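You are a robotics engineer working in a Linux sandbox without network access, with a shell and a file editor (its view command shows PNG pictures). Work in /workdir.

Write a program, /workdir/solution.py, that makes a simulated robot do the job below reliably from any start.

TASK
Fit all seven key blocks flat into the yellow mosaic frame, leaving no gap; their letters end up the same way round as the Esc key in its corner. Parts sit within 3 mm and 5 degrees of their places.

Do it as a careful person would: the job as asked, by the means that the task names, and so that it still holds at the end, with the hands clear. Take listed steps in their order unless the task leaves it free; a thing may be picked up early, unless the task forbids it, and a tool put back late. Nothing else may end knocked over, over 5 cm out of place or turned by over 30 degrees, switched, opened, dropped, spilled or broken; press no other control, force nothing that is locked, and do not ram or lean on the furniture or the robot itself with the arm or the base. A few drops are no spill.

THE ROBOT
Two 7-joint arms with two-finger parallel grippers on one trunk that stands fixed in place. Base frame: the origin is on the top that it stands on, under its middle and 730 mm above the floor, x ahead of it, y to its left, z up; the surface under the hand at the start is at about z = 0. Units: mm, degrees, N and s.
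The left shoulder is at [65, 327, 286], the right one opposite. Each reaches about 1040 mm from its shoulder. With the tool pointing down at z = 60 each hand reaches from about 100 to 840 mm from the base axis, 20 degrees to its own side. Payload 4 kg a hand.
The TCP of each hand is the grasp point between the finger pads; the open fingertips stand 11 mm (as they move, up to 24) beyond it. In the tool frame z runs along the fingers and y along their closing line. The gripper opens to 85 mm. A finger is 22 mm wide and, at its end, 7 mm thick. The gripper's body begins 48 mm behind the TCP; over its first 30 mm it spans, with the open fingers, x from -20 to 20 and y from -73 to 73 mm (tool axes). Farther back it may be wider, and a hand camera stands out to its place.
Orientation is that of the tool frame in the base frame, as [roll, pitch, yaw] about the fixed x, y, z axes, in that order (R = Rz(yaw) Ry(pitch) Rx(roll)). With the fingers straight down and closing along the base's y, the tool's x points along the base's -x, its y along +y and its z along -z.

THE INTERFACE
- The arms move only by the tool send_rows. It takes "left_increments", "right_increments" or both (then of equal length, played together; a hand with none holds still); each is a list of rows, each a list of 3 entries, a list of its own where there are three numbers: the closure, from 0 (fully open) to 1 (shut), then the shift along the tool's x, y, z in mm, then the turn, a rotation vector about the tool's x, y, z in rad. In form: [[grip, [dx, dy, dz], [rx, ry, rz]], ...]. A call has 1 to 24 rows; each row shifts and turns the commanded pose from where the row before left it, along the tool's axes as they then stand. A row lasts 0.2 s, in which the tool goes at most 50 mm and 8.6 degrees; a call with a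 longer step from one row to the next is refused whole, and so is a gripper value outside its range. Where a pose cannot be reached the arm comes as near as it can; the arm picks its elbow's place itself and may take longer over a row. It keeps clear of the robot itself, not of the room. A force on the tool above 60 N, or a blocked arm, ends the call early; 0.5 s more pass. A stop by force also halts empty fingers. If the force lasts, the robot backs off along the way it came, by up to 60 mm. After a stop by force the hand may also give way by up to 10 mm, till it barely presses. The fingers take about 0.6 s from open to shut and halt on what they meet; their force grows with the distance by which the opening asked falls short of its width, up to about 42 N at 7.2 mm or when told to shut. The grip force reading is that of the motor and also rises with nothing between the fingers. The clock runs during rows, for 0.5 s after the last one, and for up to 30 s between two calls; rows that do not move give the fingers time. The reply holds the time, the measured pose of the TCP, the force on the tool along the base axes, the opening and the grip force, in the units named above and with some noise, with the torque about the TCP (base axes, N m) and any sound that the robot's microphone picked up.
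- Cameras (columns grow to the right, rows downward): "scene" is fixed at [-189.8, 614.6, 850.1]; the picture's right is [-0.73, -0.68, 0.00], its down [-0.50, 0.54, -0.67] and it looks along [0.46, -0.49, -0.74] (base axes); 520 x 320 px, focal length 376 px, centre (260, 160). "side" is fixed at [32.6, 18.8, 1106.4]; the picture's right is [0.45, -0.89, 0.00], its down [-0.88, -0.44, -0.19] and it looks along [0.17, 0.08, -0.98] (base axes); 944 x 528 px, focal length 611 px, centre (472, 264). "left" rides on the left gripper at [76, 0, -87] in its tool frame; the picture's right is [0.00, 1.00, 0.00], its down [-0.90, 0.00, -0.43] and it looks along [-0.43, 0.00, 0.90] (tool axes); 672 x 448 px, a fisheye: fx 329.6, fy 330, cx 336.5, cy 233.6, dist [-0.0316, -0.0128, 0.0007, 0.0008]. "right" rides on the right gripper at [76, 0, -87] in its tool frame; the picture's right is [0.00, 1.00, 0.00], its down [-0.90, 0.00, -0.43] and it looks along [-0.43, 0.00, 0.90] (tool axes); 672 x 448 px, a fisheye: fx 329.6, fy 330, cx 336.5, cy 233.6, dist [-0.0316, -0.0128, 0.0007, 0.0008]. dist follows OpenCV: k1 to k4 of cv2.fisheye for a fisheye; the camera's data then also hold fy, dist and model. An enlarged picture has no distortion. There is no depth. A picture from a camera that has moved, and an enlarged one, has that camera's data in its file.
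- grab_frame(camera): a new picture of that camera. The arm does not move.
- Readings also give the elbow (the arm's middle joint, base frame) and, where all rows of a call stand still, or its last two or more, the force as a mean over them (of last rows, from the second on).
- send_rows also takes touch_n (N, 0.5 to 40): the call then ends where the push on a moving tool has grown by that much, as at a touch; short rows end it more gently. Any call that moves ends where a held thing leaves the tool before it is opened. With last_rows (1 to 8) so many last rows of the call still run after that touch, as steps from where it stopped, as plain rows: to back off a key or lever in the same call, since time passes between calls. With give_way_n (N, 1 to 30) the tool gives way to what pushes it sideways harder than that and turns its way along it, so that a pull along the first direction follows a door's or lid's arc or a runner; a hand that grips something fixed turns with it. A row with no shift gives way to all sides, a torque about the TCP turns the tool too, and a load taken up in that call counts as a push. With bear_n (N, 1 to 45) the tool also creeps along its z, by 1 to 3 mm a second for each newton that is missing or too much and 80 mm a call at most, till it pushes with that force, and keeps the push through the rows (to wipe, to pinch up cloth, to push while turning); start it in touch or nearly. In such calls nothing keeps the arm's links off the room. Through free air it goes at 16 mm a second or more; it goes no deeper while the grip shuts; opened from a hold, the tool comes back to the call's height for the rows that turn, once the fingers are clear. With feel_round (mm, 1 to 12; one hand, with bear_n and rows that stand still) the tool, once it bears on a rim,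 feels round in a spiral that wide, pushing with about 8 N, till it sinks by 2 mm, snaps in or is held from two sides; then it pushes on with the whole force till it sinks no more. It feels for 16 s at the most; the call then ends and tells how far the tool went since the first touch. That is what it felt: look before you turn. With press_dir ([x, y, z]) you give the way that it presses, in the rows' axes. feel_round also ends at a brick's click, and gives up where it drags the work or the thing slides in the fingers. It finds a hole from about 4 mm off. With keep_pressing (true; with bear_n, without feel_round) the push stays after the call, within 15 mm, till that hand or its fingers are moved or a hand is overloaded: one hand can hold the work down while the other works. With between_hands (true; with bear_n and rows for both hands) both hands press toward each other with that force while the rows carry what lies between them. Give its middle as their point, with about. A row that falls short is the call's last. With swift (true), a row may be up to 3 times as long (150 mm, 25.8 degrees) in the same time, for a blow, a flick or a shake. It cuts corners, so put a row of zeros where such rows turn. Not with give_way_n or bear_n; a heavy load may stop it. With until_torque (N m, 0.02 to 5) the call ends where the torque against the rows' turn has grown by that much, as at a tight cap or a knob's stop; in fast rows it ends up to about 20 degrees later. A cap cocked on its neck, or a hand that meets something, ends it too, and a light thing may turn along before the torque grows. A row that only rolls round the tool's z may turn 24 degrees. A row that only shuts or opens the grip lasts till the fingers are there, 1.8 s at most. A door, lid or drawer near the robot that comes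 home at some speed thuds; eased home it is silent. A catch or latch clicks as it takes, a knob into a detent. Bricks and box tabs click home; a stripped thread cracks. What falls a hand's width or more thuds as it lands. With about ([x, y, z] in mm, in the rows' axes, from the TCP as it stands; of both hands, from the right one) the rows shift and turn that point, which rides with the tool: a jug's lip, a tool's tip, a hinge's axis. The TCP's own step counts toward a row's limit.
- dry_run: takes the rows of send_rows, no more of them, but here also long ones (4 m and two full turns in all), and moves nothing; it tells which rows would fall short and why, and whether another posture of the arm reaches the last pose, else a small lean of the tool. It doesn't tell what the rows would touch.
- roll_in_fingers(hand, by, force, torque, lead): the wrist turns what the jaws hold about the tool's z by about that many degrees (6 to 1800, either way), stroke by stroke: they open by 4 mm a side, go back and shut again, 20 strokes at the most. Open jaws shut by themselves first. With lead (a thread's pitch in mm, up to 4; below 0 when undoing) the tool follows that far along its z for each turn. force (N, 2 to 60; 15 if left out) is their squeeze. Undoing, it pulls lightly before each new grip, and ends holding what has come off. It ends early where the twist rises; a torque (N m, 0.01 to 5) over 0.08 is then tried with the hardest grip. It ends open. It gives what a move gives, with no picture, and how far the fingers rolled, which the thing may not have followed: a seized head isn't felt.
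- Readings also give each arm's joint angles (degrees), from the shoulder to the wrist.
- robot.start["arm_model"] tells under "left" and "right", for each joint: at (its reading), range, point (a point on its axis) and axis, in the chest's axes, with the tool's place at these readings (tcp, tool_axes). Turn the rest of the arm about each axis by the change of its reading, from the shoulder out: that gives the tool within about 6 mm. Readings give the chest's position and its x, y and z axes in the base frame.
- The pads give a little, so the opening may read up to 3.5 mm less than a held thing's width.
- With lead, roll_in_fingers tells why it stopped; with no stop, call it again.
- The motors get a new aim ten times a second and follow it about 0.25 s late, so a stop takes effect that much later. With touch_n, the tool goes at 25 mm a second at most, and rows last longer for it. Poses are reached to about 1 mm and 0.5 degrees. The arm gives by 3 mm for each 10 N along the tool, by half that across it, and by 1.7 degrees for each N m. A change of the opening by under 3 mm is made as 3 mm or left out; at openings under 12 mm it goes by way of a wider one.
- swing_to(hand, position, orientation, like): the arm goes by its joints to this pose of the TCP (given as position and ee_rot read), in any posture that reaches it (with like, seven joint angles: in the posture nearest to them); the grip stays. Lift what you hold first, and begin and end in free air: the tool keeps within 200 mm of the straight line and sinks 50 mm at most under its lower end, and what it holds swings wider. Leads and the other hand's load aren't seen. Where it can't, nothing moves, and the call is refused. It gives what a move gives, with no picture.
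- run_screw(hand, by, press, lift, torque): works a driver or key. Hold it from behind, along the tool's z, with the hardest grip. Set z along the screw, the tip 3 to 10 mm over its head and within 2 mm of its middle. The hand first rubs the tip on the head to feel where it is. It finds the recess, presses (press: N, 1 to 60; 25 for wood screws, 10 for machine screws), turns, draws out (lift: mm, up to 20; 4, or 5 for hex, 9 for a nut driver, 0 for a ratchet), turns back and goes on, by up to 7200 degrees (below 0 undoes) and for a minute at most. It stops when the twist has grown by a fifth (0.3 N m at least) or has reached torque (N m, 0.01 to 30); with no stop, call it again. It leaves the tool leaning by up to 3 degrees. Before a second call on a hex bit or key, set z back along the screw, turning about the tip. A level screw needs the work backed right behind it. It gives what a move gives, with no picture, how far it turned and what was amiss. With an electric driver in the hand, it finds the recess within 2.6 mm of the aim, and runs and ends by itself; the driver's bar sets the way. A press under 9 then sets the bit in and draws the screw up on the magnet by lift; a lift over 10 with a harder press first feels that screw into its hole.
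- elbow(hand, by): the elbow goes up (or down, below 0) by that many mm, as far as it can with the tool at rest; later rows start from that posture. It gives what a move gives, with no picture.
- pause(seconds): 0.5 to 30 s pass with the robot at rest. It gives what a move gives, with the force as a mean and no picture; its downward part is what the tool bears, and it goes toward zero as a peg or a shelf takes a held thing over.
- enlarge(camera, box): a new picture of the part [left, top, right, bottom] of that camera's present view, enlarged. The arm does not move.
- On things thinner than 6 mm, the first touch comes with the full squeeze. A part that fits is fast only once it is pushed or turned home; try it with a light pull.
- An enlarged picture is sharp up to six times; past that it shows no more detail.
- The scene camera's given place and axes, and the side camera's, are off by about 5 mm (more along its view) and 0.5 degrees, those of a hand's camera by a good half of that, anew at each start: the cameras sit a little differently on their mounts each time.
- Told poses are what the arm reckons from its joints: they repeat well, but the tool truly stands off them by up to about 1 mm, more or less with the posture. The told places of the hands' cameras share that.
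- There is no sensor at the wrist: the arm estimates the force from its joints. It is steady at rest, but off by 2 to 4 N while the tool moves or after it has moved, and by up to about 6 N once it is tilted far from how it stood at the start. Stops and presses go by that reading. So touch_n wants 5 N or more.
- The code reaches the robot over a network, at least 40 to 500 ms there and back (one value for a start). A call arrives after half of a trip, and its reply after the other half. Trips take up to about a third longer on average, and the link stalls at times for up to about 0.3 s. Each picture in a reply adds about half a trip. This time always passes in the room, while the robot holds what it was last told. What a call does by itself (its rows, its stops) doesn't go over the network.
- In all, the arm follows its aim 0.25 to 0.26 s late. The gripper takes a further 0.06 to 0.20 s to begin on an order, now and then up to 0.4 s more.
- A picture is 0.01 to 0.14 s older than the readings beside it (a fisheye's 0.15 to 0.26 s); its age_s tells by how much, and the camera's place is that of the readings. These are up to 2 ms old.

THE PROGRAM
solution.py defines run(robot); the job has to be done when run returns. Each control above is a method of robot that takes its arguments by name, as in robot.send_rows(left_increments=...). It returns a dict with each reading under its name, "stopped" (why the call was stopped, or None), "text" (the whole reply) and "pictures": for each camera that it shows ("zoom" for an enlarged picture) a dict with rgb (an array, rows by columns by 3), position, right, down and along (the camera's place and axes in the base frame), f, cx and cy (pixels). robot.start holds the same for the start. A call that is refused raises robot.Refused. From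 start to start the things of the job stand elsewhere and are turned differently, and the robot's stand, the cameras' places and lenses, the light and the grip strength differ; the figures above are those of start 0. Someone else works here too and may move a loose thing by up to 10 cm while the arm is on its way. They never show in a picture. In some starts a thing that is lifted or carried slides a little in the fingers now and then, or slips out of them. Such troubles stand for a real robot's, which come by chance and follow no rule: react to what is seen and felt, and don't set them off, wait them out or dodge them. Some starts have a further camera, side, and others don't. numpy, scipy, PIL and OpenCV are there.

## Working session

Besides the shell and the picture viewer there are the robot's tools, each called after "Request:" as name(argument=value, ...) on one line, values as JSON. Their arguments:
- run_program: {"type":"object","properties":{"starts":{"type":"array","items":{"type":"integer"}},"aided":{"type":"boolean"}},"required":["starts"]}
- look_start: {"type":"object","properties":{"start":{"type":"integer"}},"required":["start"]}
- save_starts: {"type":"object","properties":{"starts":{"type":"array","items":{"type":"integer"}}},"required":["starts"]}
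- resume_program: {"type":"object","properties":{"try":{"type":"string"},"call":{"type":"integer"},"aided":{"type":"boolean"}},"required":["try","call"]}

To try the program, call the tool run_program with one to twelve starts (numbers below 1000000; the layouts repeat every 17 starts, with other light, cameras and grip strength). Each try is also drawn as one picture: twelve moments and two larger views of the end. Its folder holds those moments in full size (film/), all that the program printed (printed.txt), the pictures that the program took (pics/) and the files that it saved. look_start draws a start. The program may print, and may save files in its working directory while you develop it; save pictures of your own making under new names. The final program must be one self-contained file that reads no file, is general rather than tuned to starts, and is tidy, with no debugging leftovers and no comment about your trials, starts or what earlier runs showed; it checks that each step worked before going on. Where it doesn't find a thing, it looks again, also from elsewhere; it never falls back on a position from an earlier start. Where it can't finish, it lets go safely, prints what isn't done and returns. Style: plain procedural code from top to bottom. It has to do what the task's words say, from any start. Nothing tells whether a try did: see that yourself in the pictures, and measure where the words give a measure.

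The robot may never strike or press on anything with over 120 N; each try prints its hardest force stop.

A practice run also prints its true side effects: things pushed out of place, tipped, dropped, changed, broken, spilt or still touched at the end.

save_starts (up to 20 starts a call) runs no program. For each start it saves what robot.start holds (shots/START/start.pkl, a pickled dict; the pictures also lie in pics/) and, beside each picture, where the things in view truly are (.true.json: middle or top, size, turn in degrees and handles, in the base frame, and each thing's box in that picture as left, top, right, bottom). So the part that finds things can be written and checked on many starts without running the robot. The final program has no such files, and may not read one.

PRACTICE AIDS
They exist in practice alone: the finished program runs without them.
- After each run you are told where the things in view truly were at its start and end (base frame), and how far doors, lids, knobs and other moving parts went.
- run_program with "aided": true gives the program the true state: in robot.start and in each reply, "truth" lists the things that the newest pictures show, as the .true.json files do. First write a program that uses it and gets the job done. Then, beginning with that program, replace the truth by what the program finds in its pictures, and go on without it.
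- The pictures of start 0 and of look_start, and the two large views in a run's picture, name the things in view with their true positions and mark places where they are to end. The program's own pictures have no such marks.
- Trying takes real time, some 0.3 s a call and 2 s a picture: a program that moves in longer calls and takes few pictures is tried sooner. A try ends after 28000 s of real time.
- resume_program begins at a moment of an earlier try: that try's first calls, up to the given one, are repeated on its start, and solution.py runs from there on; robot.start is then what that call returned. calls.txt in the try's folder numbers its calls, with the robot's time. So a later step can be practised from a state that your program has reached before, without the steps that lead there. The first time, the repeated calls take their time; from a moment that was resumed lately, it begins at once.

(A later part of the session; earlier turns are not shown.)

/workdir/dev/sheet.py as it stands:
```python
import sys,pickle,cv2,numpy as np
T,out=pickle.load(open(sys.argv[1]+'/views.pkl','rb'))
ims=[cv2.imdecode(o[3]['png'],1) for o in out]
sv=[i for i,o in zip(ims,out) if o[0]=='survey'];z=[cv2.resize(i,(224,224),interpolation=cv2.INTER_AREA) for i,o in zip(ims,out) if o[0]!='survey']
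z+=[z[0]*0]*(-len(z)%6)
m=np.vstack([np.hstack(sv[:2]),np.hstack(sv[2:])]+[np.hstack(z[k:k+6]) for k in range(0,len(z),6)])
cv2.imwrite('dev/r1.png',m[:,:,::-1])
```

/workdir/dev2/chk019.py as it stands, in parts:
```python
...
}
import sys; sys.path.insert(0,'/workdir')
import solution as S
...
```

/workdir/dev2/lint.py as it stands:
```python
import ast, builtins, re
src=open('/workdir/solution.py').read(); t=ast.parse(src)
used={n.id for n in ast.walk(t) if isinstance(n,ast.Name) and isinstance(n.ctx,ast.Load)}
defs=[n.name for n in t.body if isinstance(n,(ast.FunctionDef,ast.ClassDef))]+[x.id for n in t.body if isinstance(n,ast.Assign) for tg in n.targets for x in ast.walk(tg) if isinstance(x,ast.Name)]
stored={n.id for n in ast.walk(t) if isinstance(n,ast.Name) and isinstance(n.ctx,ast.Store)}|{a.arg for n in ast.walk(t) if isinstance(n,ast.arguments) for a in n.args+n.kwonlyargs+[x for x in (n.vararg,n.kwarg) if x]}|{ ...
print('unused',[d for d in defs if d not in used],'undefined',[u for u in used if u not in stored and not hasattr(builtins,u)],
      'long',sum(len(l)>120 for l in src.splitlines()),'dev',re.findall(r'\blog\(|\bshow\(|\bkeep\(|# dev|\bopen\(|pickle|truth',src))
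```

Request:
run_program(starts=[88,89,90,91,92,93,94,95,96,97,98,99], aided=false)

```text
start 88: the program ran to its end; ended at 385 s after 228 calls; force stops 0; side effects: none; picture: runs/024_start88/film.png
truly, at the start (base frame, mm): mosaic frame middle [325.0, 118.0, 14.0], turned -42.0 degrees; blue key block middle [279.0, -75.0, 26.0], turned 62.0 degrees; red key block middle [221.0, 2.0, 26.0], turned -151.0 degrees; cream key block middle [529.0, 340.0, 26.0], turned -145.0 degrees; green key block middle [83.0, -151.0, 26.0], turned 153.0 degrees; black key block middle [546.0, 242.0, 26.0], turned 41.0 degrees; orange key block middle [566.0, 422.0, 26.0], turned -42.0 degrees; grey key block middle [692.0, 324.0, 26.0], turned 74.0 degrees; left block board middle [562.0, 344.0, 5.0], turned -138.0 degrees; right block board middle [179.0, -86.0, 5.0], turned -134.0 degrees
truly, at the end (base frame, mm): mosaic frame middle [325.0, 118.0, 14.0], turned -42.0 degrees; blue key block middle [365.0, 134.0, 28.0], turned -41.0 degrees; red key block middle [337.0, 146.0, 28.0], turned -42.0 degrees; cream key block middle [338.0, 119.0, 28.0], turned -42.0 degrees; green key block middle [296.0, 143.0, 28.0], turned -42.0 degrees; black key block middle [341.0, 78.0, 28.0], turned -41.0 degrees; orange key block middle [307.0, 82.0, 28.0], turned -41.0 degrees; grey key block middle [284.0, 115.0, 28.0], turned -42.0 degrees
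Done: all seven blocks lie flat in the frame.

start 89: the program ran to its end; ended at 460 s after 216 calls; force stops 0; side effects: none; picture: runs/024_start89/film.png
truly, at the start (base frame, mm): mosaic frame middle [368.0, 196.0, 14.0], turned 10.0 degrees; blue key block middle [435.0, -128.0, 25.0], turned 68.0 degrees; red key block middle [391.0, 46.0, 26.0], turned -85.0 degrees; cream key block middle [242.0, 614.0, 26.0], turned -175.0 degrees; green key block middle [279.0, 40.0, 23.0], turned 1.0 degrees; black key block middle [397.0, 453.0, 22.0], turned 4.0 degrees; orange key block middle [329.0, 565.0, 26.0], turned -3.0 degrees; grey key block middle [316.0, 349.0, 21.0], turned -160.0 degrees; right block board middle [303.0, -96.0, 5.0], turned -82.0 degrees; left block board middle [261.0, 495.0, 5.0], turned -85.0 degrees
truly, at the end (base frame, mm): mosaic frame middle [368.0, 196.0, 14.0], turned 10.0 degrees; blue key block middle [381.0, 237.0, 28.0], turned 10.0 degrees; red key block middle [354.0, 222.0, 28.0], turned 11.0 degrees; cream key block middle [377.0, 206.0, 28.0], turned 11.0 degrees; green key block middle [330.0, 189.0, 28.0], turned 10.0 degrees; black key block middle [410.0, 183.0, 28.0], turned 10.0 degrees; orange key block middle [385.0, 159.0, 28.0], turned 11.0 degrees; grey key block middle [345.0, 162.0, 28.0], turned 10.0 degrees
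Done: all seven blocks lie flat in the frame.

start 90: the program ran to its end; ended at 513 s after 234 calls; force stops 0; side effects: none; picture: runs/024_start90/film.png
truly, at the start (base frame, mm): mosaic frame middle [395.0, -230.0, 14.0], turned -56.0 degrees; blue key block middle [440.0, -600.0, 26.0], turned 175.0 degrees; red key block middle [363.0, -403.0, 23.0], turned -77.0 degrees; cream key block middle [315.0, 39.0, 26.0], turned -154.0 degrees; green key block middle [288.0, -585.0, 26.0], turned -101.0 degrees; black key block middle [418.0, 5.0, 26.0], turned -126.0 degrees; orange key block middle [476.0, 97.0, 22.0], turned 116.0 degrees; grey key block middle [295.0, 189.0, 20.0], turned 30.0 degrees; right block board middle [348.0, -548.0, 5.0], turned -109.0 degrees; left block board middle [339.0, 38.0, 5.0], turned -92.0 degrees
truly, at the end (base frame, mm): mosaic frame middle [395.0, -230.0, 14.0], turned -56.0 degrees; blue key block middle [438.0, -224.0, 28.0], turned -56.0 degrees; red key block middle [414.0, -205.0, 28.0], turned -56.0 degrees; cream key block middle [409.0, -232.0, 28.0], turned -56.0 degrees; green key block middle [374.0, -197.0, 28.0], turned -56.0 degrees; black key block middle [401.0, -272.0, 28.0], turned -56.0 degrees; orange key block middle [369.0, -260.0, 28.0], turned -56.0 degrees; grey key block middle [355.0, -222.0, 28.0], turned -56.0 degrees
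move_block cream: the fingers did not close on it
move_block cream: it is not where it was
Done: all seven blocks lie flat in the frame.

start 91: the program ran to its end; ended at 523 s after 260 calls; force stops 0; side effects: none; picture: runs/024_start91/film.png
truly, at the start (base frame, mm): mosaic frame middle [362.0, 171.0, 14.0], turned -8.0 degrees; blue key block middle [423.0, -124.0, 26.0], turned 39.0 degrees; red key block middle [345.0, -253.0, 26.0], turned 175.0 degrees; cream key block middle [332.0, 322.0, 26.0], turned -172.0 degrees; green key block middle [392.0, 4.0, 22.0], turned -134.0 degrees; black key block middle [454.0, 318.0, 26.0], turned 159.0 degrees; orange key block middle [378.0, 542.0, 26.0], turned -179.0 degrees; grey key block middle [279.0, 515.0, 26.0], turned -159.0 degrees; left block board middle [348.0, 418.0, 5.0], turned -89.0 degrees; right block board middle [371.0, -143.0, 5.0], turned -84.0 degrees
truly, at the end (base frame, mm): mosaic frame middle [362.0, 171.0, 14.0], turned -8.0 degrees; blue key block middle [387.0, 207.0, 28.0], turned -8.0 degrees; red key block middle [357.0, 201.0, 28.0], turned -8.0 degrees; cream key block middle [373.0, 180.0, 28.0], turned -8.0 degrees; green key block middle [324.0, 177.0, 28.0], turned -8.0 degrees; black key block middle [397.0, 147.0, 28.0], turned -8.0 degrees; orange key block middle [366.0, 132.0, 28.0], turned -8.0 degrees; grey key block middle [330.0, 146.0, 28.0], turned -8.0 degrees
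move_block red: it is not where it was
Done: all seven blocks lie flat in the frame.

start 92: the program ran to its end; ended at 474 s after 250 calls; force stops 0; side effects: none; picture: runs/024_start92/film.png
truly, at the start (base frame, mm): mosaic frame middle [342.0, 106.0, 14.0], turned -11.0 degrees; blue key block middle [360.0, -147.0, 26.0], turned -156.0 degrees; red key block middle [250.0, -202.0, 26.0], turned 89.0 degrees; cream key block middle [232.0, 361.0, 26.0], turned 89.0 degrees; green key block middle [332.0, -326.0, 26.0], turned -121.0 degrees; black key block middle [303.0, 280.0, 25.0], turned 159.0 degrees; orange key block middle [313.0, 461.0, 26.0], turned -39.0 degrees; grey key block middle [400.0, 450.0, 26.0], turned -179.0 degrees; right block board middle [309.0, -211.0, 5.0], turned -85.0 degrees; left block board middle [295.0, 412.0, 5.0], turned -98.0 degrees
truly, at the end (base frame, mm): mosaic frame middle [342.0, 106.0, 14.0], turned -11.0 degrees; blue key block middle [369.0, 140.0, 28.0], turned -11.0 degrees; red key block middle [339.0, 136.0, 28.0], turned -11.0 degrees; cream key block middle [354.0, 114.0, 28.0], turned -11.0 degrees; green key block middle [305.0, 114.0, 28.0], turned -12.0 degrees; black key block middle [377.0, 80.0, 28.0], turned -12.0 degrees; orange key block middle [343.0, 67.0, 28.0], turned -12.0 degrees; grey key block middle [308.0, 84.0, 28.0], turned -12.0 degrees
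move_block red: it is not where it was
Done: all seven blocks lie flat in the frame.

start 93: the program ran to its end; ended at 507 s after 241 calls; force stops 0; side effects: none; picture: runs/024_start93/film.png
truly, at the start (base frame, mm): mosaic frame middle [240.0, 200.0, 14.0], turned 62.0 degrees; blue key block middle [393.0, 85.0, 18.0], turned -2.0 degrees; red key block middle [250.0, 29.0, 25.0], turned -86.0 degrees; cream key block middle [285.0, 358.0, 26.0], turned 174.0 degrees; green key block middle [314.0, -188.0, 26.0], turned 40.0 degrees; black key block middle [298.0, 447.0, 26.0], turned 6.0 degrees; orange key block middle [257.0, 530.0, 26.0], turned -98.0 degrees; grey key block middle [321.0, 626.0, 20.0], turned 29.0 degrees; right block board middle [336.0, -92.0, 5.0], turned -83.0 degrees; left block board middle [285.0, 475.0, 5.0], turned -89.0 degrees
truly, at the end (base frame, mm): mosaic frame middle [240.0, 200.0, 14.0], turned 62.0 degrees; blue key block middle [215.0, 235.0, 28.0], turned 62.0 degrees; red key block middle [210.0, 205.0, 28.0], turned 62.0 degrees; cream key block middle [236.0, 213.0, 28.0], turned 62.0 degrees; green key block middle [222.0, 166.0, 28.0], turned 61.0 degrees; black key block middle [275.0, 225.0, 28.0], turned 62.0 degrees; orange key block middle [278.0, 190.0, 28.0], turned 62.0 degrees; grey key block middle [251.0, 161.0, 28.0], turned 62.0 degrees
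Done: all seven blocks lie flat in the frame.

start 94: the program ran to its end; ended at 456 s after 230 calls; force stops 0; side effects: none; picture: runs/024_start94/film.png
truly, at the start (base frame, mm): mosaic frame middle [411.0, 222.0, 14.0], turned -95.0 degrees; blue key block middle [436.0, -129.0, 26.0], turned 17.0 degrees; red key block middle [351.0, -218.0, 26.0], turned -24.0 degrees; cream key block middle [290.0, 389.0, 26.0], turned 155.0 degrees; green key block middle [441.0, 23.0, 26.0], turned 115.0 degrees; black key block middle [440.0, 405.0, 26.0], turned 171.0 degrees; orange key block middle [396.0, 519.0, 26.0], turned 69.0 degrees; grey key block middle [382.0, 620.0, 26.0], turned 50.0 degrees; right block board middle [370.0, -101.0, 5.0], turned -77.0 degrees; left block board middle [333.0, 479.0, 5.0], turned -87.0 degrees
truly, at the end (base frame, mm): mosaic frame middle [411.0, 222.0, 14.0], turned -95.0 degrees; blue key block middle [448.0, 199.0, 28.0], turned -95.0 degrees; red key block middle [440.0, 229.0, 28.0], turned -95.0 degrees; cream key block middle [420.0, 212.0, 28.0], turned -95.0 degrees; green key block middle [414.0, 260.0, 28.0], turned -95.0 degrees; black key block middle [389.0, 186.0, 28.0], turned -94.0 degrees; orange key block middle [372.0, 217.0, 28.0], turned -95.0 degrees; grey key block middle [385.0, 253.0, 28.0], turned -95.0 degrees
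Done: all seven blocks lie flat in the frame.

start 95: the program ran to its end; ended at 584 s after 302 calls; force stops 0; side effects: none; picture: runs/024_start95/film.png
truly, at the start (base frame, mm): mosaic frame middle [482.0, -52.0, 14.0], turned 88.0 degrees; blue key block middle [455.0, -240.0, 22.0], turned -104.0 degrees; red key block middle [354.0, -211.0, 26.0], turned 73.0 degrees; cream key block middle [360.0, 175.0, 26.0], turned 55.0 degrees; green key block middle [367.0, -368.0, 26.0], turned -37.0 degrees; black key block middle [400.0, 366.0, 22.0], turned 83.0 degrees; orange key block middle [293.0, 285.0, 26.0], turned 6.0 degrees; grey key block middle [298.0, 379.0, 22.0], turned 104.0 degrees; left block board middle [348.0, 230.0, 5.0], turned -90.0 degrees; right block board middle [286.0, -320.0, 5.0], turned -111.0 degrees
truly, at the end (base frame, mm): mosaic frame middle [482.0, -52.0, 14.0], turned 88.0 degrees; blue key block middle [445.0, -31.0, 28.0], turned 88.0 degrees; red key block middle [453.0, -61.0, 28.0], turned 88.0 degrees; cream key block middle [474.0, -43.0, 28.0], turned 88.0 degrees; green key block middle [481.0, -90.0, 28.0], turned 87.0 degrees; black key block middle [503.0, -14.0, 28.0], turned 89.0 degrees; orange key block middle [522.0, -44.0, 28.0], turned 88.0 degrees; grey key block middle [510.0, -82.0, 28.0], turned 88.0 degrees
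move_block blue: stopped in row 14 (right hand): the held thing left the tool; the commanded pose is now the measured one
move_block green: stopped in row 8 (right hand): the held thing left the tool; the commanded pose is now the measured one
move_block black: stopped in row 9 (left hand): the held thing left the tool; the commanded pose is now the measured one
Done: all seven blocks lie flat in the frame.

start 96: the program ran to its end; ended at 469 s after 229 calls; force stops 0; side effects: none; picture: runs/024_start96/film.png
truly, at the start (base frame, mm): mosaic frame middle [483.0, 32.0, 14.0], turned -24.0 degrees; blue key block middle [454.0, -280.0, 26.0], turned -128.0 degrees; red key block middle [296.0, -339.0, 26.0], turned -169.0 degrees; cream key block middle [359.0, 279.0, 26.0], turned 39.0 degrees; green key block middle [471.0, -160.0, 24.0], turned -168.0 degrees; black key block middle [391.0, 419.0, 26.0], turned -128.0 degrees; orange key block middle [282.0, 385.0, 26.0], turned -17.0 degrees; grey key block middle [467.0, 328.0, 25.0], turned 109.0 degrees; right block board middle [345.0, -257.0, 5.0], turned -110.0 degrees; left block board middle [342.0, 304.0, 5.0], turned -95.0 degrees
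truly, at the end (base frame, mm): mosaic frame middle [483.0, 32.0, 14.0], turned -24.0 degrees; blue key block middle [517.0, 60.0, 28.0], turned -24.0 degrees; red key block middle [486.0, 63.0, 28.0], turned -24.0 degrees; cream key block middle [495.0, 38.0, 28.0], turned -24.0 degrees; green key block middle [448.0, 48.0, 28.0], turned -25.0 degrees; black key block middle [511.0, -1.0, 28.0], turned -24.0 degrees; orange key block middle [476.0, -7.0, 28.0], turned -24.0 degrees; grey key block middle [445.0, 18.0, 28.0], turned -24.0 degrees
Done: all seven blocks lie flat in the frame.

start 97: the program ran to its end; ended at 488 s after 227 calls; force stops 0; side effects: none; picture: runs/024_start97/film.png
truly, at the start (base frame, mm): mosaic frame middle [239.0, 189.0, 14.0], turned -11.0 degrees; blue key block middle [428.0, -66.0, 26.0], turned 96.0 degrees; red key block middle [274.0, 15.0, 26.0], turned -13.0 degrees; cream key block middle [355.0, 365.0, 25.0], turned -55.0 degrees; green key block middle [307.0, -199.0, 26.0], turned 93.0 degrees; black key block middle [335.0, 620.0, 26.0], turned -83.0 degrees; orange key block middle [253.0, 386.0, 26.0], turned -12.0 degrees; grey key block middle [336.0, 522.0, 26.0], turned 144.0 degrees; right block board middle [315.0, -89.0, 5.0], turned -79.0 degrees; left block board middle [303.0, 496.0, 5.0], turned -90.0 degrees
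truly, at the end (base frame, mm): mosaic frame middle [239.0, 190.0, 14.0], turned -11.0 degrees; blue key block middle [265.0, 224.0, 28.0], turned -11.0 degrees; red key block middle [234.0, 220.0, 28.0], turned -11.0 degrees; cream key block middle [249.0, 197.0, 28.0], turned -11.0 degrees; green key block middle [201.0, 197.0, 28.0], turned -11.0 degrees; black key block middle [272.0, 164.0, 28.0], turned -10.0 degrees; orange key block middle [240.0, 150.0, 28.0], turned -11.0 degrees; grey key block middle [205.0, 167.0, 28.0], turned -11.0 degrees
Done: all seven blocks lie flat in the frame.

start 98: the program ran to its end; ended at 471 s after 258 calls; force stops 0; side effects: none; picture: runs/024_start98/film.png
truly, at the start (base frame, mm): mosaic frame middle [378.0, -288.0, 14.0], turned 84.0 degrees; blue key block middle [383.0, -547.0, 26.0], turned 122.0 degrees; red key block middle [322.0, -437.0, 26.0], turned 98.0 degrees; cream key block middle [294.0, 40.0, 26.0], turned 46.0 degrees; green key block middle [379.0, -660.0, 26.0], turned -113.0 degrees; black key block middle [426.0, -91.0, 26.0], turned 169.0 degrees; orange key block middle [401.0, 39.0, 26.0], turned -107.0 degrees; grey key block middle [404.0, 137.0, 26.0], turned -116.0 degrees; right block board middle [348.0, -540.0, 5.0], turned -90.0 degrees; left block board middle [347.0, 17.0, 5.0], turned -80.0 degrees
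truly, at the end (base frame, mm): mosaic frame middle [378.0, -288.0, 14.0], turned 84.0 degrees; blue key block middle [341.0, -264.0, 28.0], turned 84.0 degrees; red key block middle [348.0, -295.0, 28.0], turned 83.0 degrees; cream key block middle [370.0, -278.0, 28.0], turned 84.0 degrees; green key block middle [374.0, -327.0, 28.0], turned 83.0 degrees; black key block middle [401.0, -252.0, 28.0], turned 84.0 degrees; orange key block middle [417.0, -283.0, 28.0], turned 84.0 degrees; grey key block middle [403.0, -320.0, 28.0], turned 84.0 degrees
move_block green: stopped in row 3 (right hand): the held thing left the tool; the commanded pose is now the measured one
move_block orange: stopped in row 14 (right hand): the held thing left the tool; the commanded pose is now the measured one
Done: all seven blocks lie flat in the frame.

start 99: the program ran to its end; ended at 480 s after 226 calls; force stops 0; side effects: none; picture: runs/024_start99/film.png
truly, at the start (base frame, mm): mosaic frame middle [385.0, 150.0, 14.0], turned -11.0 degrees; blue key block middle [318.0, -278.0, 21.0], turned -3.0 degrees; red key block middle [483.0, -18.0, 23.0], turned 6.0 degrees; cream key block middle [350.0, 397.0, 26.0], turned -86.0 degrees; green key block middle [398.0, -192.0, 26.0], turned 90.0 degrees; black key block middle [310.0, 288.0, 26.0], turned 96.0 degrees; orange key block middle [467.0, 522.0, 23.0], turned -130.0 degrees; grey key block middle [494.0, 342.0, 21.0], turned -19.0 degrees; right block board middle [350.0, -131.0, 5.0], turned -89.0 degrees; left block board middle [342.0, 422.0, 5.0], turned -85.0 degrees
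truly, at the end (base frame, mm): mosaic frame middle [385.0, 150.0, 14.0], turned -11.0 degrees; blue key block middle [412.0, 184.0, 28.0], turned -11.0 degrees; red key block middle [381.0, 181.0, 28.0], turned -11.0 degrees; cream key block middle [395.0, 157.0, 28.0], turned -11.0 degrees; green key block middle [347.0, 158.0, 28.0], turned -12.0 degrees; black key block middle [419.0, 124.0, 28.0], turned -11.0 degrees; orange key block middle [386.0, 110.0, 28.0], turned -12.0 degrees; grey key block middle [350.0, 127.0, 28.0], turned -11.0 degrees
Done: all seven blocks lie flat in the frame.
```

```bash
cd /workdir && python - <<'EOF'
s=open('dev2/chk019.py').read()
a=s.index('E={'); b=s.index('import sys')
s=s[:a]+'''E={
88:[(325,118,-42),(365,134,-41),(337,146,-42),(338,119,-42),(296,143,-42),(341,78,-41),(307,82,-41),(284,115,-42)],
89:[(368,196,10),(381,237,10),(354,222,11),(377,206,11),(330,189,10),(410,183,10),(385,159,11),(345,162,10)],
90:[(395,-230,-56),(438,-224,-56),(414,-205,-56),(409,-232,-56),(374,-197,-56),(401,-272,-56),(369,-260,-56),(355,-222,-56)],
91:[(362,171,-8),(387,207,-8),(357,201,-8),(373,180,-8),(324,177,-8),(397,147,-8),(366,132,-8),(330,146,-8)],
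92:[(342,106,-11),(369,140,-11),(339,136,-11),(354,114,-11),(305,114,-12),(377,80,-12),(343,67,-12),(308,84,-12)],
93:[(240,200,62),(215,235,62),(210,205,62),(236,213,62),(222,166,61),(275,225,62),(278,190,62),(251,161,62)],
94:[(411,222,-95),(448,199,-95),(440,229,-95),(420,212,-95),(414,260,-95),(389,186,-94),(372,217,-95),(385,253,-95)],
95:[(482,-52,88),(445,-31,88),(453,-61,88),(474,-43,88),(481,-90,87),(503,-14,89),(522,-44,88),(510,-82,88)],
96:[(483,32,-24),(517,60,-24),(486,63,-24),(495,38,-24),(448,48,-25),(511,-1,-24),(476,-7,-24),(445,18,-24)],
97:[(239,190,-11),(265,224,-11),(234,220,-11),(249,197,-11),(201,197,-11),(272,164,-10),(240,150,-11),(205,167,-11)],
98:[(378,-288,84),(341,-264,84),(348,-295,83),(370,-278,84),(374,-327,83),(401,-252,84),(417,-283,84),(403,-320,84)],
99:[(385,150,-11),(412,184,-11),(381,181,-11),(395,157,-11),(347,158,-12),(419,124,-11),(386,110,-12),(350,127,-11)],
}
'''+s[b:]
open('dev2/chk024.py','w').write(s)
EOF
python dev2/chk024.py | cut -c1-30; md5sum solution.py
```

```text
88 worst mm 1.4 worst deg 1 [0
89 worst mm 1.6 worst deg 1 [0
90 worst mm 1.4 worst deg 0 [0
91 worst mm 1.2 worst deg 0 [1
92 worst mm 1.2 worst deg 1 [1
93 worst mm 0.9 worst deg 1 [0
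94 worst mm 1.2 worst deg 1 [1
95 worst mm 1.6 worst deg 1 [0
96 worst mm 1.4 worst deg 1 [1
97 worst mm 1.3 worst deg 1 [0
98 worst mm 1.5 worst deg 1 [1
99 worst mm 1.6 worst deg 1 [1
0cef4f92bb578952a8ad2b18ed513491  solution.py
```

Request:
run_program(starts=[100,101,102,103,104,105,106,107,108,109,110,111], aided=false)

```text
start 100: the program ran to its end; ended at 387 s after 223 calls; force stops 0; side effects: none; picture: runs/025_start100/film.png
truly, at the start (base frame, mm): mosaic frame middle [467.0, 10.0, 14.0], turned 138.0 degrees; blue key block middle [448.0, -319.0, 26.0], turned -171.0 degrees; red key block middle [347.0, -382.0, 23.0], turned 1.0 degrees; cream key block middle [289.0, 320.0, 26.0], turned -108.0 degrees; green key block middle [323.0, -267.0, 26.0], turned 177.0 degrees; black key block middle [401.0, 283.0, 26.0], turned 116.0 degrees; orange key block middle [396.0, 475.0, 26.0], turned -103.0 degrees; grey key block middle [463.0, 404.0, 24.0], turned 18.0 degrees; right block board middle [365.0, -247.0, 5.0], turned -92.0 degrees; left block board middle [315.0, 363.0, 5.0], turned -106.0 degrees
truly, at the end (base frame, mm): mosaic frame middle [467.0, 10.0, 14.0], turned 138.0 degrees; blue key block middle [426.0, -5.0, 28.0], turned 138.0 degrees; red key block middle [455.0, -17.0, 28.0], turned 137.0 degrees; cream key block middle [454.0, 10.0, 28.0], turned 137.0 degrees; green key block middle [495.0, -16.0, 28.0], turned 137.0 degrees; black key block middle [451.0, 51.0, 28.0], turned 138.0 degrees; orange key block middle [486.0, 45.0, 28.0], turned 137.0 degrees; grey key block middle [508.0, 12.0, 28.0], turned 138.0 degrees
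Done: all seven blocks lie flat in the frame.

start 101: the program ran to its end; ended at 540 s after 259 calls; force stops 0; side effects: none; picture: runs/025_start101/film.png
truly, at the start (base frame, mm): mosaic frame middle [300.0, 190.0, 14.0], turned 71.0 degrees; blue key block middle [368.0, 37.0, 17.0], turned -22.0 degrees; red key block middle [217.0, -133.0, 26.0], turned -87.0 degrees; cream key block middle [193.0, 438.0, 26.0], turned -167.0 degrees; green key block middle [310.0, -207.0, 26.0], turned -146.0 degrees; black key block middle [375.0, 447.0, 22.0], turned 112.0 degrees; orange key block middle [183.0, 549.0, 26.0], turned 4.0 degrees; grey key block middle [362.0, 585.0, 26.0], turned 88.0 degrees; left block board middle [236.0, 492.0, 5.0], turned -92.0 degrees; right block board middle [260.0, -109.0, 5.0], turned -94.0 degrees
truly, at the end (base frame, mm): mosaic frame middle [300.0, 190.0, 14.0], turned 71.0 degrees; blue key block middle [270.0, 221.0, 28.0], turned 71.0 degrees; red key block middle [270.0, 191.0, 28.0], turned 71.0 degrees; cream key block middle [294.0, 203.0, 28.0], turned 71.0 degrees; green key block middle [287.0, 154.0, 28.0], turned 70.0 degrees; black key block middle [331.0, 220.0, 28.0], turned 71.0 degrees; orange key block middle [339.0, 186.0, 28.0], turned 70.0 degrees; grey key block middle [317.0, 153.0, 28.0], turned 71.0 degrees
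move_block black: the fingers did not close on it
move_block black: it is not where it was
Done: all seven blocks lie flat in the frame.

start 102: the program ran to its end; ended at 510 s after 255 calls; force stops 0; side effects: none; picture: runs/025_start102/film.png
truly, at the start (base frame, mm): mosaic frame middle [260.0, 69.0, 14.0], turned 35.0 degrees; blue key block middle [353.0, -317.0, 26.0], turned -138.0 degrees; red key block middle [268.0, -189.0, 26.0], turned 160.0 degrees; cream key block middle [308.0, 319.0, 26.0], turned -111.0 degrees; green key block middle [394.0, -199.0, 26.0], turned -16.0 degrees; black key block middle [392.0, 321.0, 26.0], turned 161.0 degrees; orange key block middle [261.0, 516.0, 26.0], turned -126.0 degrees; grey key block middle [427.0, 478.0, 26.0], turned -129.0 degrees; right block board middle [320.0, -228.0, 5.0], turned -106.0 degrees; left block board middle [313.0, 433.0, 5.0], turned -85.0 degrees
truly, at the end (base frame, mm): mosaic frame middle [259.0, 68.0, 14.0], turned 35.0 degrees; blue key block middle [253.0, 111.0, 28.0], turned 35.0 degrees; red key block middle [234.0, 86.0, 28.0], turned 35.0 degrees; cream key block middle [261.0, 80.0, 28.0], turned 35.0 degrees; green key block middle [227.0, 45.0, 28.0], turned 34.0 degrees; black key block middle [302.0, 74.0, 28.0], turned 35.0 degrees; orange key block middle [289.0, 42.0, 28.0], turned 35.0 degrees; grey key block middle [251.0, 27.0, 28.0], turned 35.0 degrees
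move_block grey: stopped in row 5 (left hand): the held thing left the tool; the commanded pose is now the measured one
Done: all seven blocks lie flat in the frame.

start 103: the program ran to its end; ended at 534 s after 269 calls; force stops 0; side effects: none; picture: runs/025_start103/film.png
truly, at the start (base frame, mm): mosaic frame middle [387.0, 179.0, 14.0], turned -165.0 degrees; blue key block middle [412.0, -136.0, 26.0], turned 35.0 degrees; red key block middle [240.0, -45.0, 26.0], turned 53.0 degrees; cream key block middle [291.0, 411.0, 26.0], turned 20.0 degrees; green key block middle [273.0, -152.0, 26.0], turned 37.0 degrees; black key block middle [423.0, 401.0, 23.0], turned -124.0 degrees; orange key block middle [235.0, 549.0, 26.0], turned -8.0 degrees; grey key block middle [350.0, 579.0, 26.0], turned -11.0 degrees; right block board middle [299.0, -143.0, 5.0], turned -78.0 degrees; left block board middle [288.0, 475.0, 5.0], turned -89.0 degrees
truly, at the end (base frame, mm): mosaic frame middle [387.0, 179.0, 14.0], turned -165.0 degrees; blue key block middle [378.0, 136.0, 28.0], turned -165.0 degrees; red key block middle [404.0, 154.0, 28.0], turned -165.0 degrees; cream key block middle [381.0, 168.0, 28.0], turned -165.0 degrees; green key block middle [425.0, 189.0, 28.0], turned -166.0 degrees; black key block middle [345.0, 187.0, 28.0], turned -165.0 degrees; orange key block middle [368.0, 214.0, 28.0], turned -165.0 degrees; grey key block middle [408.0, 214.0, 28.0], turned -165.0 degrees
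move_block blue: stopped in row 4 (right hand): the held thing left the tool; the commanded pose is now the measured one
move_block orange: stopped in row 7 (left hand): the held thing left the tool; the commanded pose is now the measured one
Done: all seven blocks lie flat in the frame.

start 104: the program ran to its end; ended at 662 s after 338 calls; force stops 0; side effects: none; picture: runs/025_start104/film.png
truly, at the start (base frame, mm): mosaic frame middle [270.0, 189.0, 14.0], turned 157.0 degrees; blue key block middle [462.0, -84.0, 18.0], turned -71.0 degrees; red key block middle [321.0, 38.0, 24.0], turned -111.0 degrees; cream key block middle [429.0, 327.0, 17.0], turned 154.0 degrees; green key block middle [364.0, -185.0, 26.0], turned -90.0 degrees; black key block middle [439.0, 445.0, 22.0], turned -149.0 degrees; orange key block middle [281.0, 616.0, 22.0], turned 180.0 degrees; grey key block middle [322.0, 404.0, 26.0], turned 167.0 degrees; left block board middle [298.0, 480.0, 5.0], turned -90.0 degrees; right block board middle [296.0, -108.0, 5.0], turned -73.0 degrees
truly, at the end (base frame, mm): mosaic frame middle [270.0, 188.0, 14.0], turned 158.0 degrees; blue key block middle [237.0, 160.0, 28.0], turned 158.0 degrees; red key block middle [268.0, 158.0, 28.0], turned 158.0 degrees; cream key block middle [258.0, 182.0, 28.0], turned 158.0 degrees; green key block middle [305.0, 173.0, 28.0], turned 157.0 degrees; black key block middle [241.0, 220.0, 28.0], turned 158.0 degrees; orange key block middle [275.0, 227.0, 28.0], turned 158.0 degrees; grey key block middle [307.0, 204.0, 28.0], turned 158.0 degrees
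move_block red: it does not go in
Done: all seven blocks lie flat in the frame.

start 105: the program ran to its end; ended at 513 s after 252 calls; force stops 0; side effects: none; picture: runs/025_start105/film.png
truly, at the start (base frame, mm): mosaic frame middle [325.0, 118.0, 14.0], turned -42.0 degrees; blue key block middle [279.0, -75.0, 26.0], turned 62.0 degrees; red key block middle [221.0, 2.0, 26.0], turned -151.0 degrees; cream key block middle [529.0, 340.0, 26.0], turned -145.0 degrees; green key block middle [83.0, -151.0, 26.0], turned 153.0 degrees; black key block middle [546.0, 242.0, 26.0], turned 41.0 degrees; orange key block middle [566.0, 422.0, 26.0], turned -42.0 degrees; grey key block middle [692.0, 324.0, 26.0], turned 74.0 degrees; left block board middle [562.0, 344.0, 5.0], turned -138.0 degrees; right block board middle [179.0, -86.0, 5.0], turned -134.0 degrees
truly, at the end (base frame, mm): mosaic frame middle [325.0, 118.0, 14.0], turned -42.0 degrees; blue key block middle [365.0, 134.0, 28.0], turned -42.0 degrees; red key block middle [337.0, 146.0, 28.0], turned -41.0 degrees; cream key block middle [339.0, 119.0, 28.0], turned -41.0 degrees; green key block middle [296.0, 144.0, 28.0], turned -43.0 degrees; black key block middle [342.0, 79.0, 28.0], turned -42.0 degrees; orange key block middle [305.0, 83.0, 28.0], turned -42.0 degrees; grey key block middle [284.0, 116.0, 28.0], turned -42.0 degrees
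move_block blue: the fingers did not close on it
move_block blue: it is not where it was
Done: all seven blocks lie flat in the frame.

start 106: the program ran to its end; ended at 465 s after 232 calls; force stops 0; side effects: none; picture: runs/025_start106/film.png
truly, at the start (base frame, mm): mosaic frame middle [368.0, 196.0, 14.0], turned 10.0 degrees; blue key block middle [435.0, -128.0, 25.0], turned 68.0 degrees; red key block middle [391.0, 46.0, 26.0], turned -85.0 degrees; cream key block middle [242.0, 614.0, 26.0], turned -175.0 degrees; green key block middle [279.0, 40.0, 23.0], turned 1.0 degrees; black key block middle [397.0, 453.0, 22.0], turned 4.0 degrees; orange key block middle [329.0, 565.0, 26.0], turned -3.0 degrees; grey key block middle [316.0, 349.0, 21.0], turned -160.0 degrees; left block board middle [261.0, 495.0, 5.0], turned -85.0 degrees; right block board middle [303.0, -96.0, 5.0], turned -82.0 degrees
truly, at the end (base frame, mm): mosaic frame middle [368.0, 196.0, 14.0], turned 10.0 degrees; blue key block middle [381.0, 237.0, 28.0], turned 10.0 degrees; red key block middle [353.0, 222.0, 28.0], turned 10.0 degrees; cream key block middle [375.0, 206.0, 28.0], turned 11.0 degrees; green key block middle [330.0, 189.0, 28.0], turned 9.0 degrees; black key block middle [408.0, 183.0, 28.0], turned 10.0 degrees; orange key block middle [384.0, 159.0, 28.0], turned 11.0 degrees; grey key block middle [344.0, 162.0, 28.0], turned 10.0 degrees
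move_block red: stopped in row 5 (right hand): the held thing left the tool; the commanded pose is now the measured one
Done: all seven blocks lie flat in the frame.

start 107: the program ran to its end; ended at 403 s after 210 calls; force stops 0; side effects: none; picture: runs/025_start107/film.png
truly, at the start (base frame, mm): mosaic frame middle [395.0, -230.0, 14.0], turned -56.0 degrees; blue key block middle [439.0, -600.0, 26.0], turned 175.0 degrees; red key block middle [363.0, -403.0, 23.0], turned -77.0 degrees; cream key block middle [315.0, 39.0, 26.0], turned -154.0 degrees; green key block middle [288.0, -585.0, 26.0], turned -101.0 degrees; black key block middle [418.0, 5.0, 26.0], turned -126.0 degrees; orange key block middle [476.0, 97.0, 22.0], turned 116.0 degrees; grey key block middle [295.0, 189.0, 20.0], turned 30.0 degrees; left block board middle [339.0, 38.0, 5.0], turned -92.0 degrees; right block board middle [348.0, -548.0, 5.0], turned -109.0 degrees
truly, at the end (base frame, mm): mosaic frame middle [395.0, -230.0, 14.0], turned -56.0 degrees; blue key block middle [438.0, -225.0, 28.0], turned -56.0 degrees; red key block middle [414.0, -205.0, 28.0], turned -56.0 degrees; cream key block middle [408.0, -232.0, 28.0], turned -56.0 degrees; green key block middle [373.0, -198.0, 28.0], turned -56.0 degrees; black key block middle [400.0, -273.0, 28.0], turned -55.0 degrees; orange key block middle [369.0, -260.0, 28.0], turned -56.0 degrees; grey key block middle [355.0, -222.0, 28.0], turned -56.0 degrees
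Done: all seven blocks lie flat in the frame.

start 108: the program ran to its end; ended at 401 s after 230 calls; force stops 0; side effects: none; picture: runs/025_start108/film.png
truly, at the start (base frame, mm): mosaic frame middle [362.0, 171.0, 14.0], turned -8.0 degrees; blue key block middle [423.0, -124.0, 26.0], turned 39.0 degrees; red key block middle [345.0, -253.0, 26.0], turned 175.0 degrees; cream key block middle [332.0, 322.0, 26.0], turned -172.0 degrees; green key block middle [392.0, 4.0, 22.0], turned -134.0 degrees; black key block middle [454.0, 318.0, 26.0], turned 159.0 degrees; orange key block middle [378.0, 542.0, 26.0], turned -179.0 degrees; grey key block middle [279.0, 515.0, 26.0], turned -159.0 degrees; left block board middle [348.0, 418.0, 5.0], turned -89.0 degrees; right block board middle [371.0, -143.0, 5.0], turned -84.0 degrees
truly, at the end (base frame, mm): mosaic frame middle [362.0, 171.0, 14.0], turned -8.0 degrees; blue key block middle [387.0, 207.0, 28.0], turned -8.0 degrees; red key block middle [357.0, 201.0, 28.0], turned -8.0 degrees; cream key block middle [373.0, 179.0, 28.0], turned -8.0 degrees; green key block middle [324.0, 177.0, 28.0], turned -8.0 degrees; black key block middle [397.0, 147.0, 28.0], turned -8.0 degrees; orange key block middle [366.0, 132.0, 28.0], turned -8.0 degrees; grey key block middle [329.0, 146.0, 28.0], turned -8.0 degrees
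Done: all seven blocks lie flat in the frame.

start 109: the program ran to its end; ended at 547 s after 256 calls; force stops 0; side effects: none; picture: runs/025_start109/film.png
truly, at the start (base frame, mm): mosaic frame middle [342.0, 106.0, 14.0], turned -11.0 degrees; blue key block middle [360.0, -147.0, 26.0], turned -156.0 degrees; red key block middle [250.0, -202.0, 26.0], turned 89.0 degrees; cream key block middle [232.0, 360.0, 26.0], turned 89.0 degrees; green key block middle [332.0, -326.0, 26.0], turned -121.0 degrees; black key block middle [303.0, 280.0, 25.0], turned 159.0 degrees; orange key block middle [313.0, 461.0, 26.0], turned -39.0 degrees; grey key block middle [400.0, 450.0, 26.0], turned -179.0 degrees; right block board middle [309.0, -211.0, 5.0], turned -85.0 degrees; left block board middle [295.0, 412.0, 5.0], turned -98.0 degrees
truly, at the end (base frame, mm): mosaic frame middle [342.0, 106.0, 14.0], turned -11.0 degrees; blue key block middle [368.0, 141.0, 28.0], turned -11.0 degrees; red key block middle [337.0, 137.0, 28.0], turned -11.0 degrees; cream key block middle [352.0, 115.0, 28.0], turned -10.0 degrees; green key block middle [304.0, 114.0, 28.0], turned -11.0 degrees; black key block middle [376.0, 81.0, 28.0], turned -11.0 degrees; orange key block middle [345.0, 67.0, 28.0], turned -11.0 degrees; grey key block middle [308.0, 84.0, 28.0], turned -11.0 degrees
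move_block red: it slipped out of the fingers
Done: all seven blocks lie flat in the frame.

start 110: the program ran to its end; ended at 516 s after 279 calls; force stops 0; side effects: none; picture: runs/025_start110/film.png
truly, at the start (base frame, mm): mosaic frame middle [240.0, 200.0, 14.0], turned 62.0 degrees; blue key block middle [393.0, 85.0, 18.0], turned -2.0 degrees; red key block middle [250.0, 29.0, 25.0], turned -86.0 degrees; cream key block middle [285.0, 358.0, 26.0], turned 174.0 degrees; green key block middle [314.0, -188.0, 26.0], turned 40.0 degrees; black key block middle [298.0, 447.0, 26.0], turned 6.0 degrees; orange key block middle [257.0, 530.0, 26.0], turned -98.0 degrees; grey key block middle [321.0, 626.0, 20.0], turned 29.0 degrees; left block board middle [285.0, 475.0, 5.0], turned -89.0 degrees; right block board middle [336.0, -92.0, 5.0], turned -83.0 degrees
truly, at the end (base frame, mm): mosaic frame middle [240.0, 200.0, 14.0], turned 62.0 degrees; blue key block middle [215.0, 235.0, 28.0], turned 62.0 degrees; red key block middle [210.0, 206.0, 28.0], turned 62.0 degrees; cream key block middle [236.0, 213.0, 28.0], turned 62.0 degrees; green key block middle [222.0, 166.0, 28.0], turned 61.0 degrees; black key block middle [275.0, 225.0, 28.0], turned 62.0 degrees; orange key block middle [278.0, 190.0, 28.0], turned 62.0 degrees; grey key block middle [252.0, 161.0, 28.0], turned 62.0 degrees
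move_block grey: stopped in row 9 (left hand): the held thing left the tool; the commanded pose is now the measured one
move_block orange: stopped in row 5 (left hand): the held thing left the tool; the commanded pose is now the measured one
Done: all seven blocks lie flat in the frame.

start 111: the program ran to its end; ended at 548 s after 297 calls; force stops 0; side effects: none; picture: runs/025_start111/film.png
truly, at the start (base frame, mm): mosaic frame middle [411.0, 222.0, 14.0], turned -95.0 degrees; blue key block middle [436.0, -129.0, 26.0], turned 17.0 degrees; red key block middle [351.0, -218.0, 26.0], turned -24.0 degrees; cream key block middle [290.0, 389.0, 26.0], turned 155.0 degrees; green key block middle [441.0, 23.0, 26.0], turned 115.0 degrees; black key block middle [440.0, 405.0, 26.0], turned 171.0 degrees; orange key block middle [396.0, 519.0, 26.0], turned 69.0 degrees; grey key block middle [382.0, 620.0, 26.0], turned 50.0 degrees; left block board middle [333.0, 479.0, 5.0], turned -87.0 degrees; right block board middle [370.0, -101.0, 5.0], turned -77.0 degrees
truly, at the end (base frame, mm): mosaic frame middle [411.0, 222.0, 14.0], turned -95.0 degrees; blue key block middle [448.0, 200.0, 28.0], turned -95.0 degrees; red key block middle [441.0, 229.0, 28.0], turned -95.0 degrees; cream key block middle [419.0, 212.0, 28.0], turned -95.0 degrees; green key block middle [415.0, 260.0, 28.0], turned -95.0 degrees; black key block middle [388.0, 186.0, 28.0], turned -94.0 degrees; orange key block middle [371.0, 216.0, 28.0], turned -95.0 degrees; grey key block middle [385.0, 253.0, 28.0], turned -96.0 degrees
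move_block blue: stopped in row 7 (right hand): the held thing left the tool; the commanded pose is now the measured one
move_block red: the fingers did not close on it
move_block red: it is not where it was
move_block orange: stopped in row 13 (left hand): the held thing left the tool; the commanded pose is now the measured one
Done: all seven blocks lie flat in the frame.
```

```bash
cd /workdir && md5sum solution.py && wc -l solution.py && python dev2/lint.py; cat dev2/chk024.py; ls runs | tail -30; ls runs/025_start104; cat runs/025_start104/printed.txt
```

```text
0cef4f92bb578952a8ad2b18ed513491  solution.py
1513 solution.py
unused ['run'] undefined [] long 0 dev []
import numpy as np
names="blue red cream green black orange grey".split()
E={
88:[(325,118,-42),(365,134,-41),(337,146,-42),(338,119,-42),(296,143,-42),(341,78,-41),(307,82,-41),(284,115,-42)],
89:[(368,196,10),(381,237,10),(354,222,11),(377,206,11),(330,189,10),(410,183,10),(385,159,11),(345,162,10)],
90:[(395,-230,-56),(438,-224,-56),(414,-205,-56),(409,-232,-56),(374,-197,-56),(401,-272,-56),(369,-260,-56),(355,-222,-56)],
91:[(362,171,-8),(387,207,-8),(357,201,-8),(373,180,-8),(324,177,-8),(397,147,-8),(366,132,-8),(330,146,-8)],
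92:[(342,106,-11),(369,140,-11),(339,136,-11),(354,114,-11),(305,114,-12),(377,80,-12),(343,67,-12),(308,84,-12)],
93:[(240,200,62),(215,235,62),(210,205,62),(236,213,62),(222,166,61),(275,225,62),(278,190,62),(251,161,62)],
94:[(411,222,-95),(448,199,-95),(440,229,-95),(420,212,-95),(414,260,-95),(389,186,-94),(372,217,-95),(385,253,-95)],
95:[(482,-52,88),(445,-31,88),(453,-61,88),(474,-43,88),(481,-90,87),(503,-14,89),(522,-44,88),(510,-82,88)],
96:[(483,32,-24),(517,60,-24),(486,63,-24),(495,38,-24),(448,48,-25),(511,-1,-24),(476,-7,-24),(445,18,-24)],
97:[(239,190,-11),(265,224,-11),(234,220,-11),(249,197,-11),(201,197,-11),(272,164,-10),(240,150,-11),(205,167,-11)],
98:[(378,-288,84),(341,-264,84),(348,-295,83),(370,-278,84),(374,-327,83),(401,-252,84),(417,-283,84),(403,-320,84)],
99:[(385,150,-11),(412,184,-11),(381,181,-11),(395,157,-11),(347,158,-12),(419,124,-11),(386,110,-12),(350,127,-11)],
}
import sys; sys.path.insert(0,'/workdir')
import solution as S
def nominal(n):
    c=np.array(S.LAYOUT[n],float); m=(c.min(0)+c.max(0))/2
    return np.array([(m[0]-2.5)*19.05,(2.5-m[1])*19.05])
for s,r in E.items():
    fx,fy,fa=r[0]; a=np.radians(fa); R=np.array([[np.cos(a),np.sin(a)],[-np.sin(a),np.cos(a)]])
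    loc=[R@(np.array(b[:2])-[fx,fy]) for b in r[1:]]
    d=[np.linalg.norm(l-nominal(n)) for l,n in zip(loc,names)]
    print(s,'worst mm %.1f'%max(d),'worst deg',max(abs(b[2]-fa) for b in r[1:]), np.round(d,1))
023_start82
023_start83
023_start84
023_start85
023_start86
023_start87
024_start88
024_start89
024_start90
024_start91
024_start92
024_start93
024_start94
024_start95
024_start96
024_start97
024_start98
024_start99
025_start100
025_start101
025_start102
025_start103
025_start104
025_start105
025_start106
025_start107
025_start108
025_start109
025_start110
025_start111
calls.txt
film
film.png
pics
printed.txt
solution.py
move_block red: it does not go in
Done: all seven blocks lie flat in the frame.
```

```bash
cd /workdir && for d in runs/024_* runs/025_*; do echo "== $d"; cat $d/printed.txt; done; cat dev2/sheet.py
```

```text
== runs/024_start88
Done: all seven blocks lie flat in the frame.
== runs/024_start89
Done: all seven blocks lie flat in the frame.
== runs/024_start90
move_block cream: the fingers did not close on it
move_block cream: it is not where it was
Done: all seven blocks lie flat in the frame.
== runs/024_start91
move_block red: it is not where it was
Done: all seven blocks lie flat in the frame.
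== runs/024_start92
move_block red: it is not where it was
Done: all seven blocks lie flat in the frame.
== runs/024_start93
Done: all seven blocks lie flat in the frame.
== runs/024_start94
Done: all seven blocks lie flat in the frame.
== runs/024_start95
move_block blue: stopped in row 14 (right hand): the held thing left the tool; the commanded pose is now the measured one
move_block green: stopped in row 8 (right hand): the held thing left the tool; the commanded pose is now the measured one
move_block black: stopped in row 9 (left hand): the held thing left the tool; the commanded pose is now the measured one
Done: all seven blocks lie flat in the frame.
== runs/024_start96
Done: all seven blocks lie flat in the frame.
== runs/024_start97
Done: all seven blocks lie flat in the frame.
== runs/024_start98
move_block green: stopped in row 3 (right hand): the held thing left the tool; the commanded pose is now the measured one
move_block orange: stopped in row 14 (right hand): the held thing left the tool; the commanded pose is now the measured one
Done: all seven blocks lie flat in the frame.
== runs/024_start99
Done: all seven blocks lie flat in the frame.
== runs/025_start100
Done: all seven blocks lie flat in the frame.
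== runs/025_start101
move_block black: the fingers did not close on it
move_block black: it is not where it was
Done: all seven blocks lie flat in the frame.
== runs/025_start102
move_block grey: stopped in row 5 (left hand): the held thing left the tool; the commanded pose is now the measured one
Done: all seven blocks lie flat in the frame.
== runs/025_start103
move_block blue: stopped in row 4 (right hand): the held thing left the tool; the commanded pose is now the measured one
move_block orange: stopped in row 7 (left hand): the held thing left the tool; the commanded pose is now the measured one
Done: all seven blocks lie flat in the frame.
== runs/025_start104
move_block red: it does not go in
Done: all seven blocks lie flat in the frame.
== runs/025_start105
move_block blue: the fingers did not close on it
move_block blue: it is not where it was
Done: all seven blocks lie flat in the frame.
== runs/025_start106
move_block red: stopped in row 5 (right hand): the held thing left the tool; the commanded pose is now the measured one
Done: all seven blocks lie flat in the frame.
== runs/025_start107
Done: all seven blocks lie flat in the frame.
== runs/025_start108
Done: all seven blocks lie flat in the frame.
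== runs/025_start109
move_block red: it slipped out of the fingers
Done: all seven blocks lie flat in the frame.
== runs/025_start110
move_block grey: stopped in row 9 (left hand): the held thing left the tool; the commanded pose is now the measured one
move_block orange: stopped in row 5 (left hand): the held thing left the tool; the commanded pose is now the measured one
Done: all seven blocks lie flat in the frame.
== runs/025_start111
move_block blue: stopped in row 7 (right hand): the held thing left the tool; the commanded pose is now the measured one
move_block red: the fingers did not close on it
move_block red: it is not where it was
move_block orange: stopped in row 13 (left hand): the held thing left the tool; the commanded pose is now the measured one
Done: all seven blocks lie flat in the frame.
import sys
from PIL import Image, ImageDraw
folder,out,*names=sys.argv[1:]
w=320; ims=[]
for n in names:
    im=Image.open(f'{folder}/pics/{n}.png').convert('RGB')
    im.thumbnail((w,w)); ImageDraw.Draw(im).text((4,4),n,fill=(255,0,255)); ims.append(im)
S=Image.new('RGB',(w*4,w*((len(ims)+3)//4)))
for i,im in enumerate(ims): S.paste(im,(i%4*w,i//4*w))
S.save(out)
```

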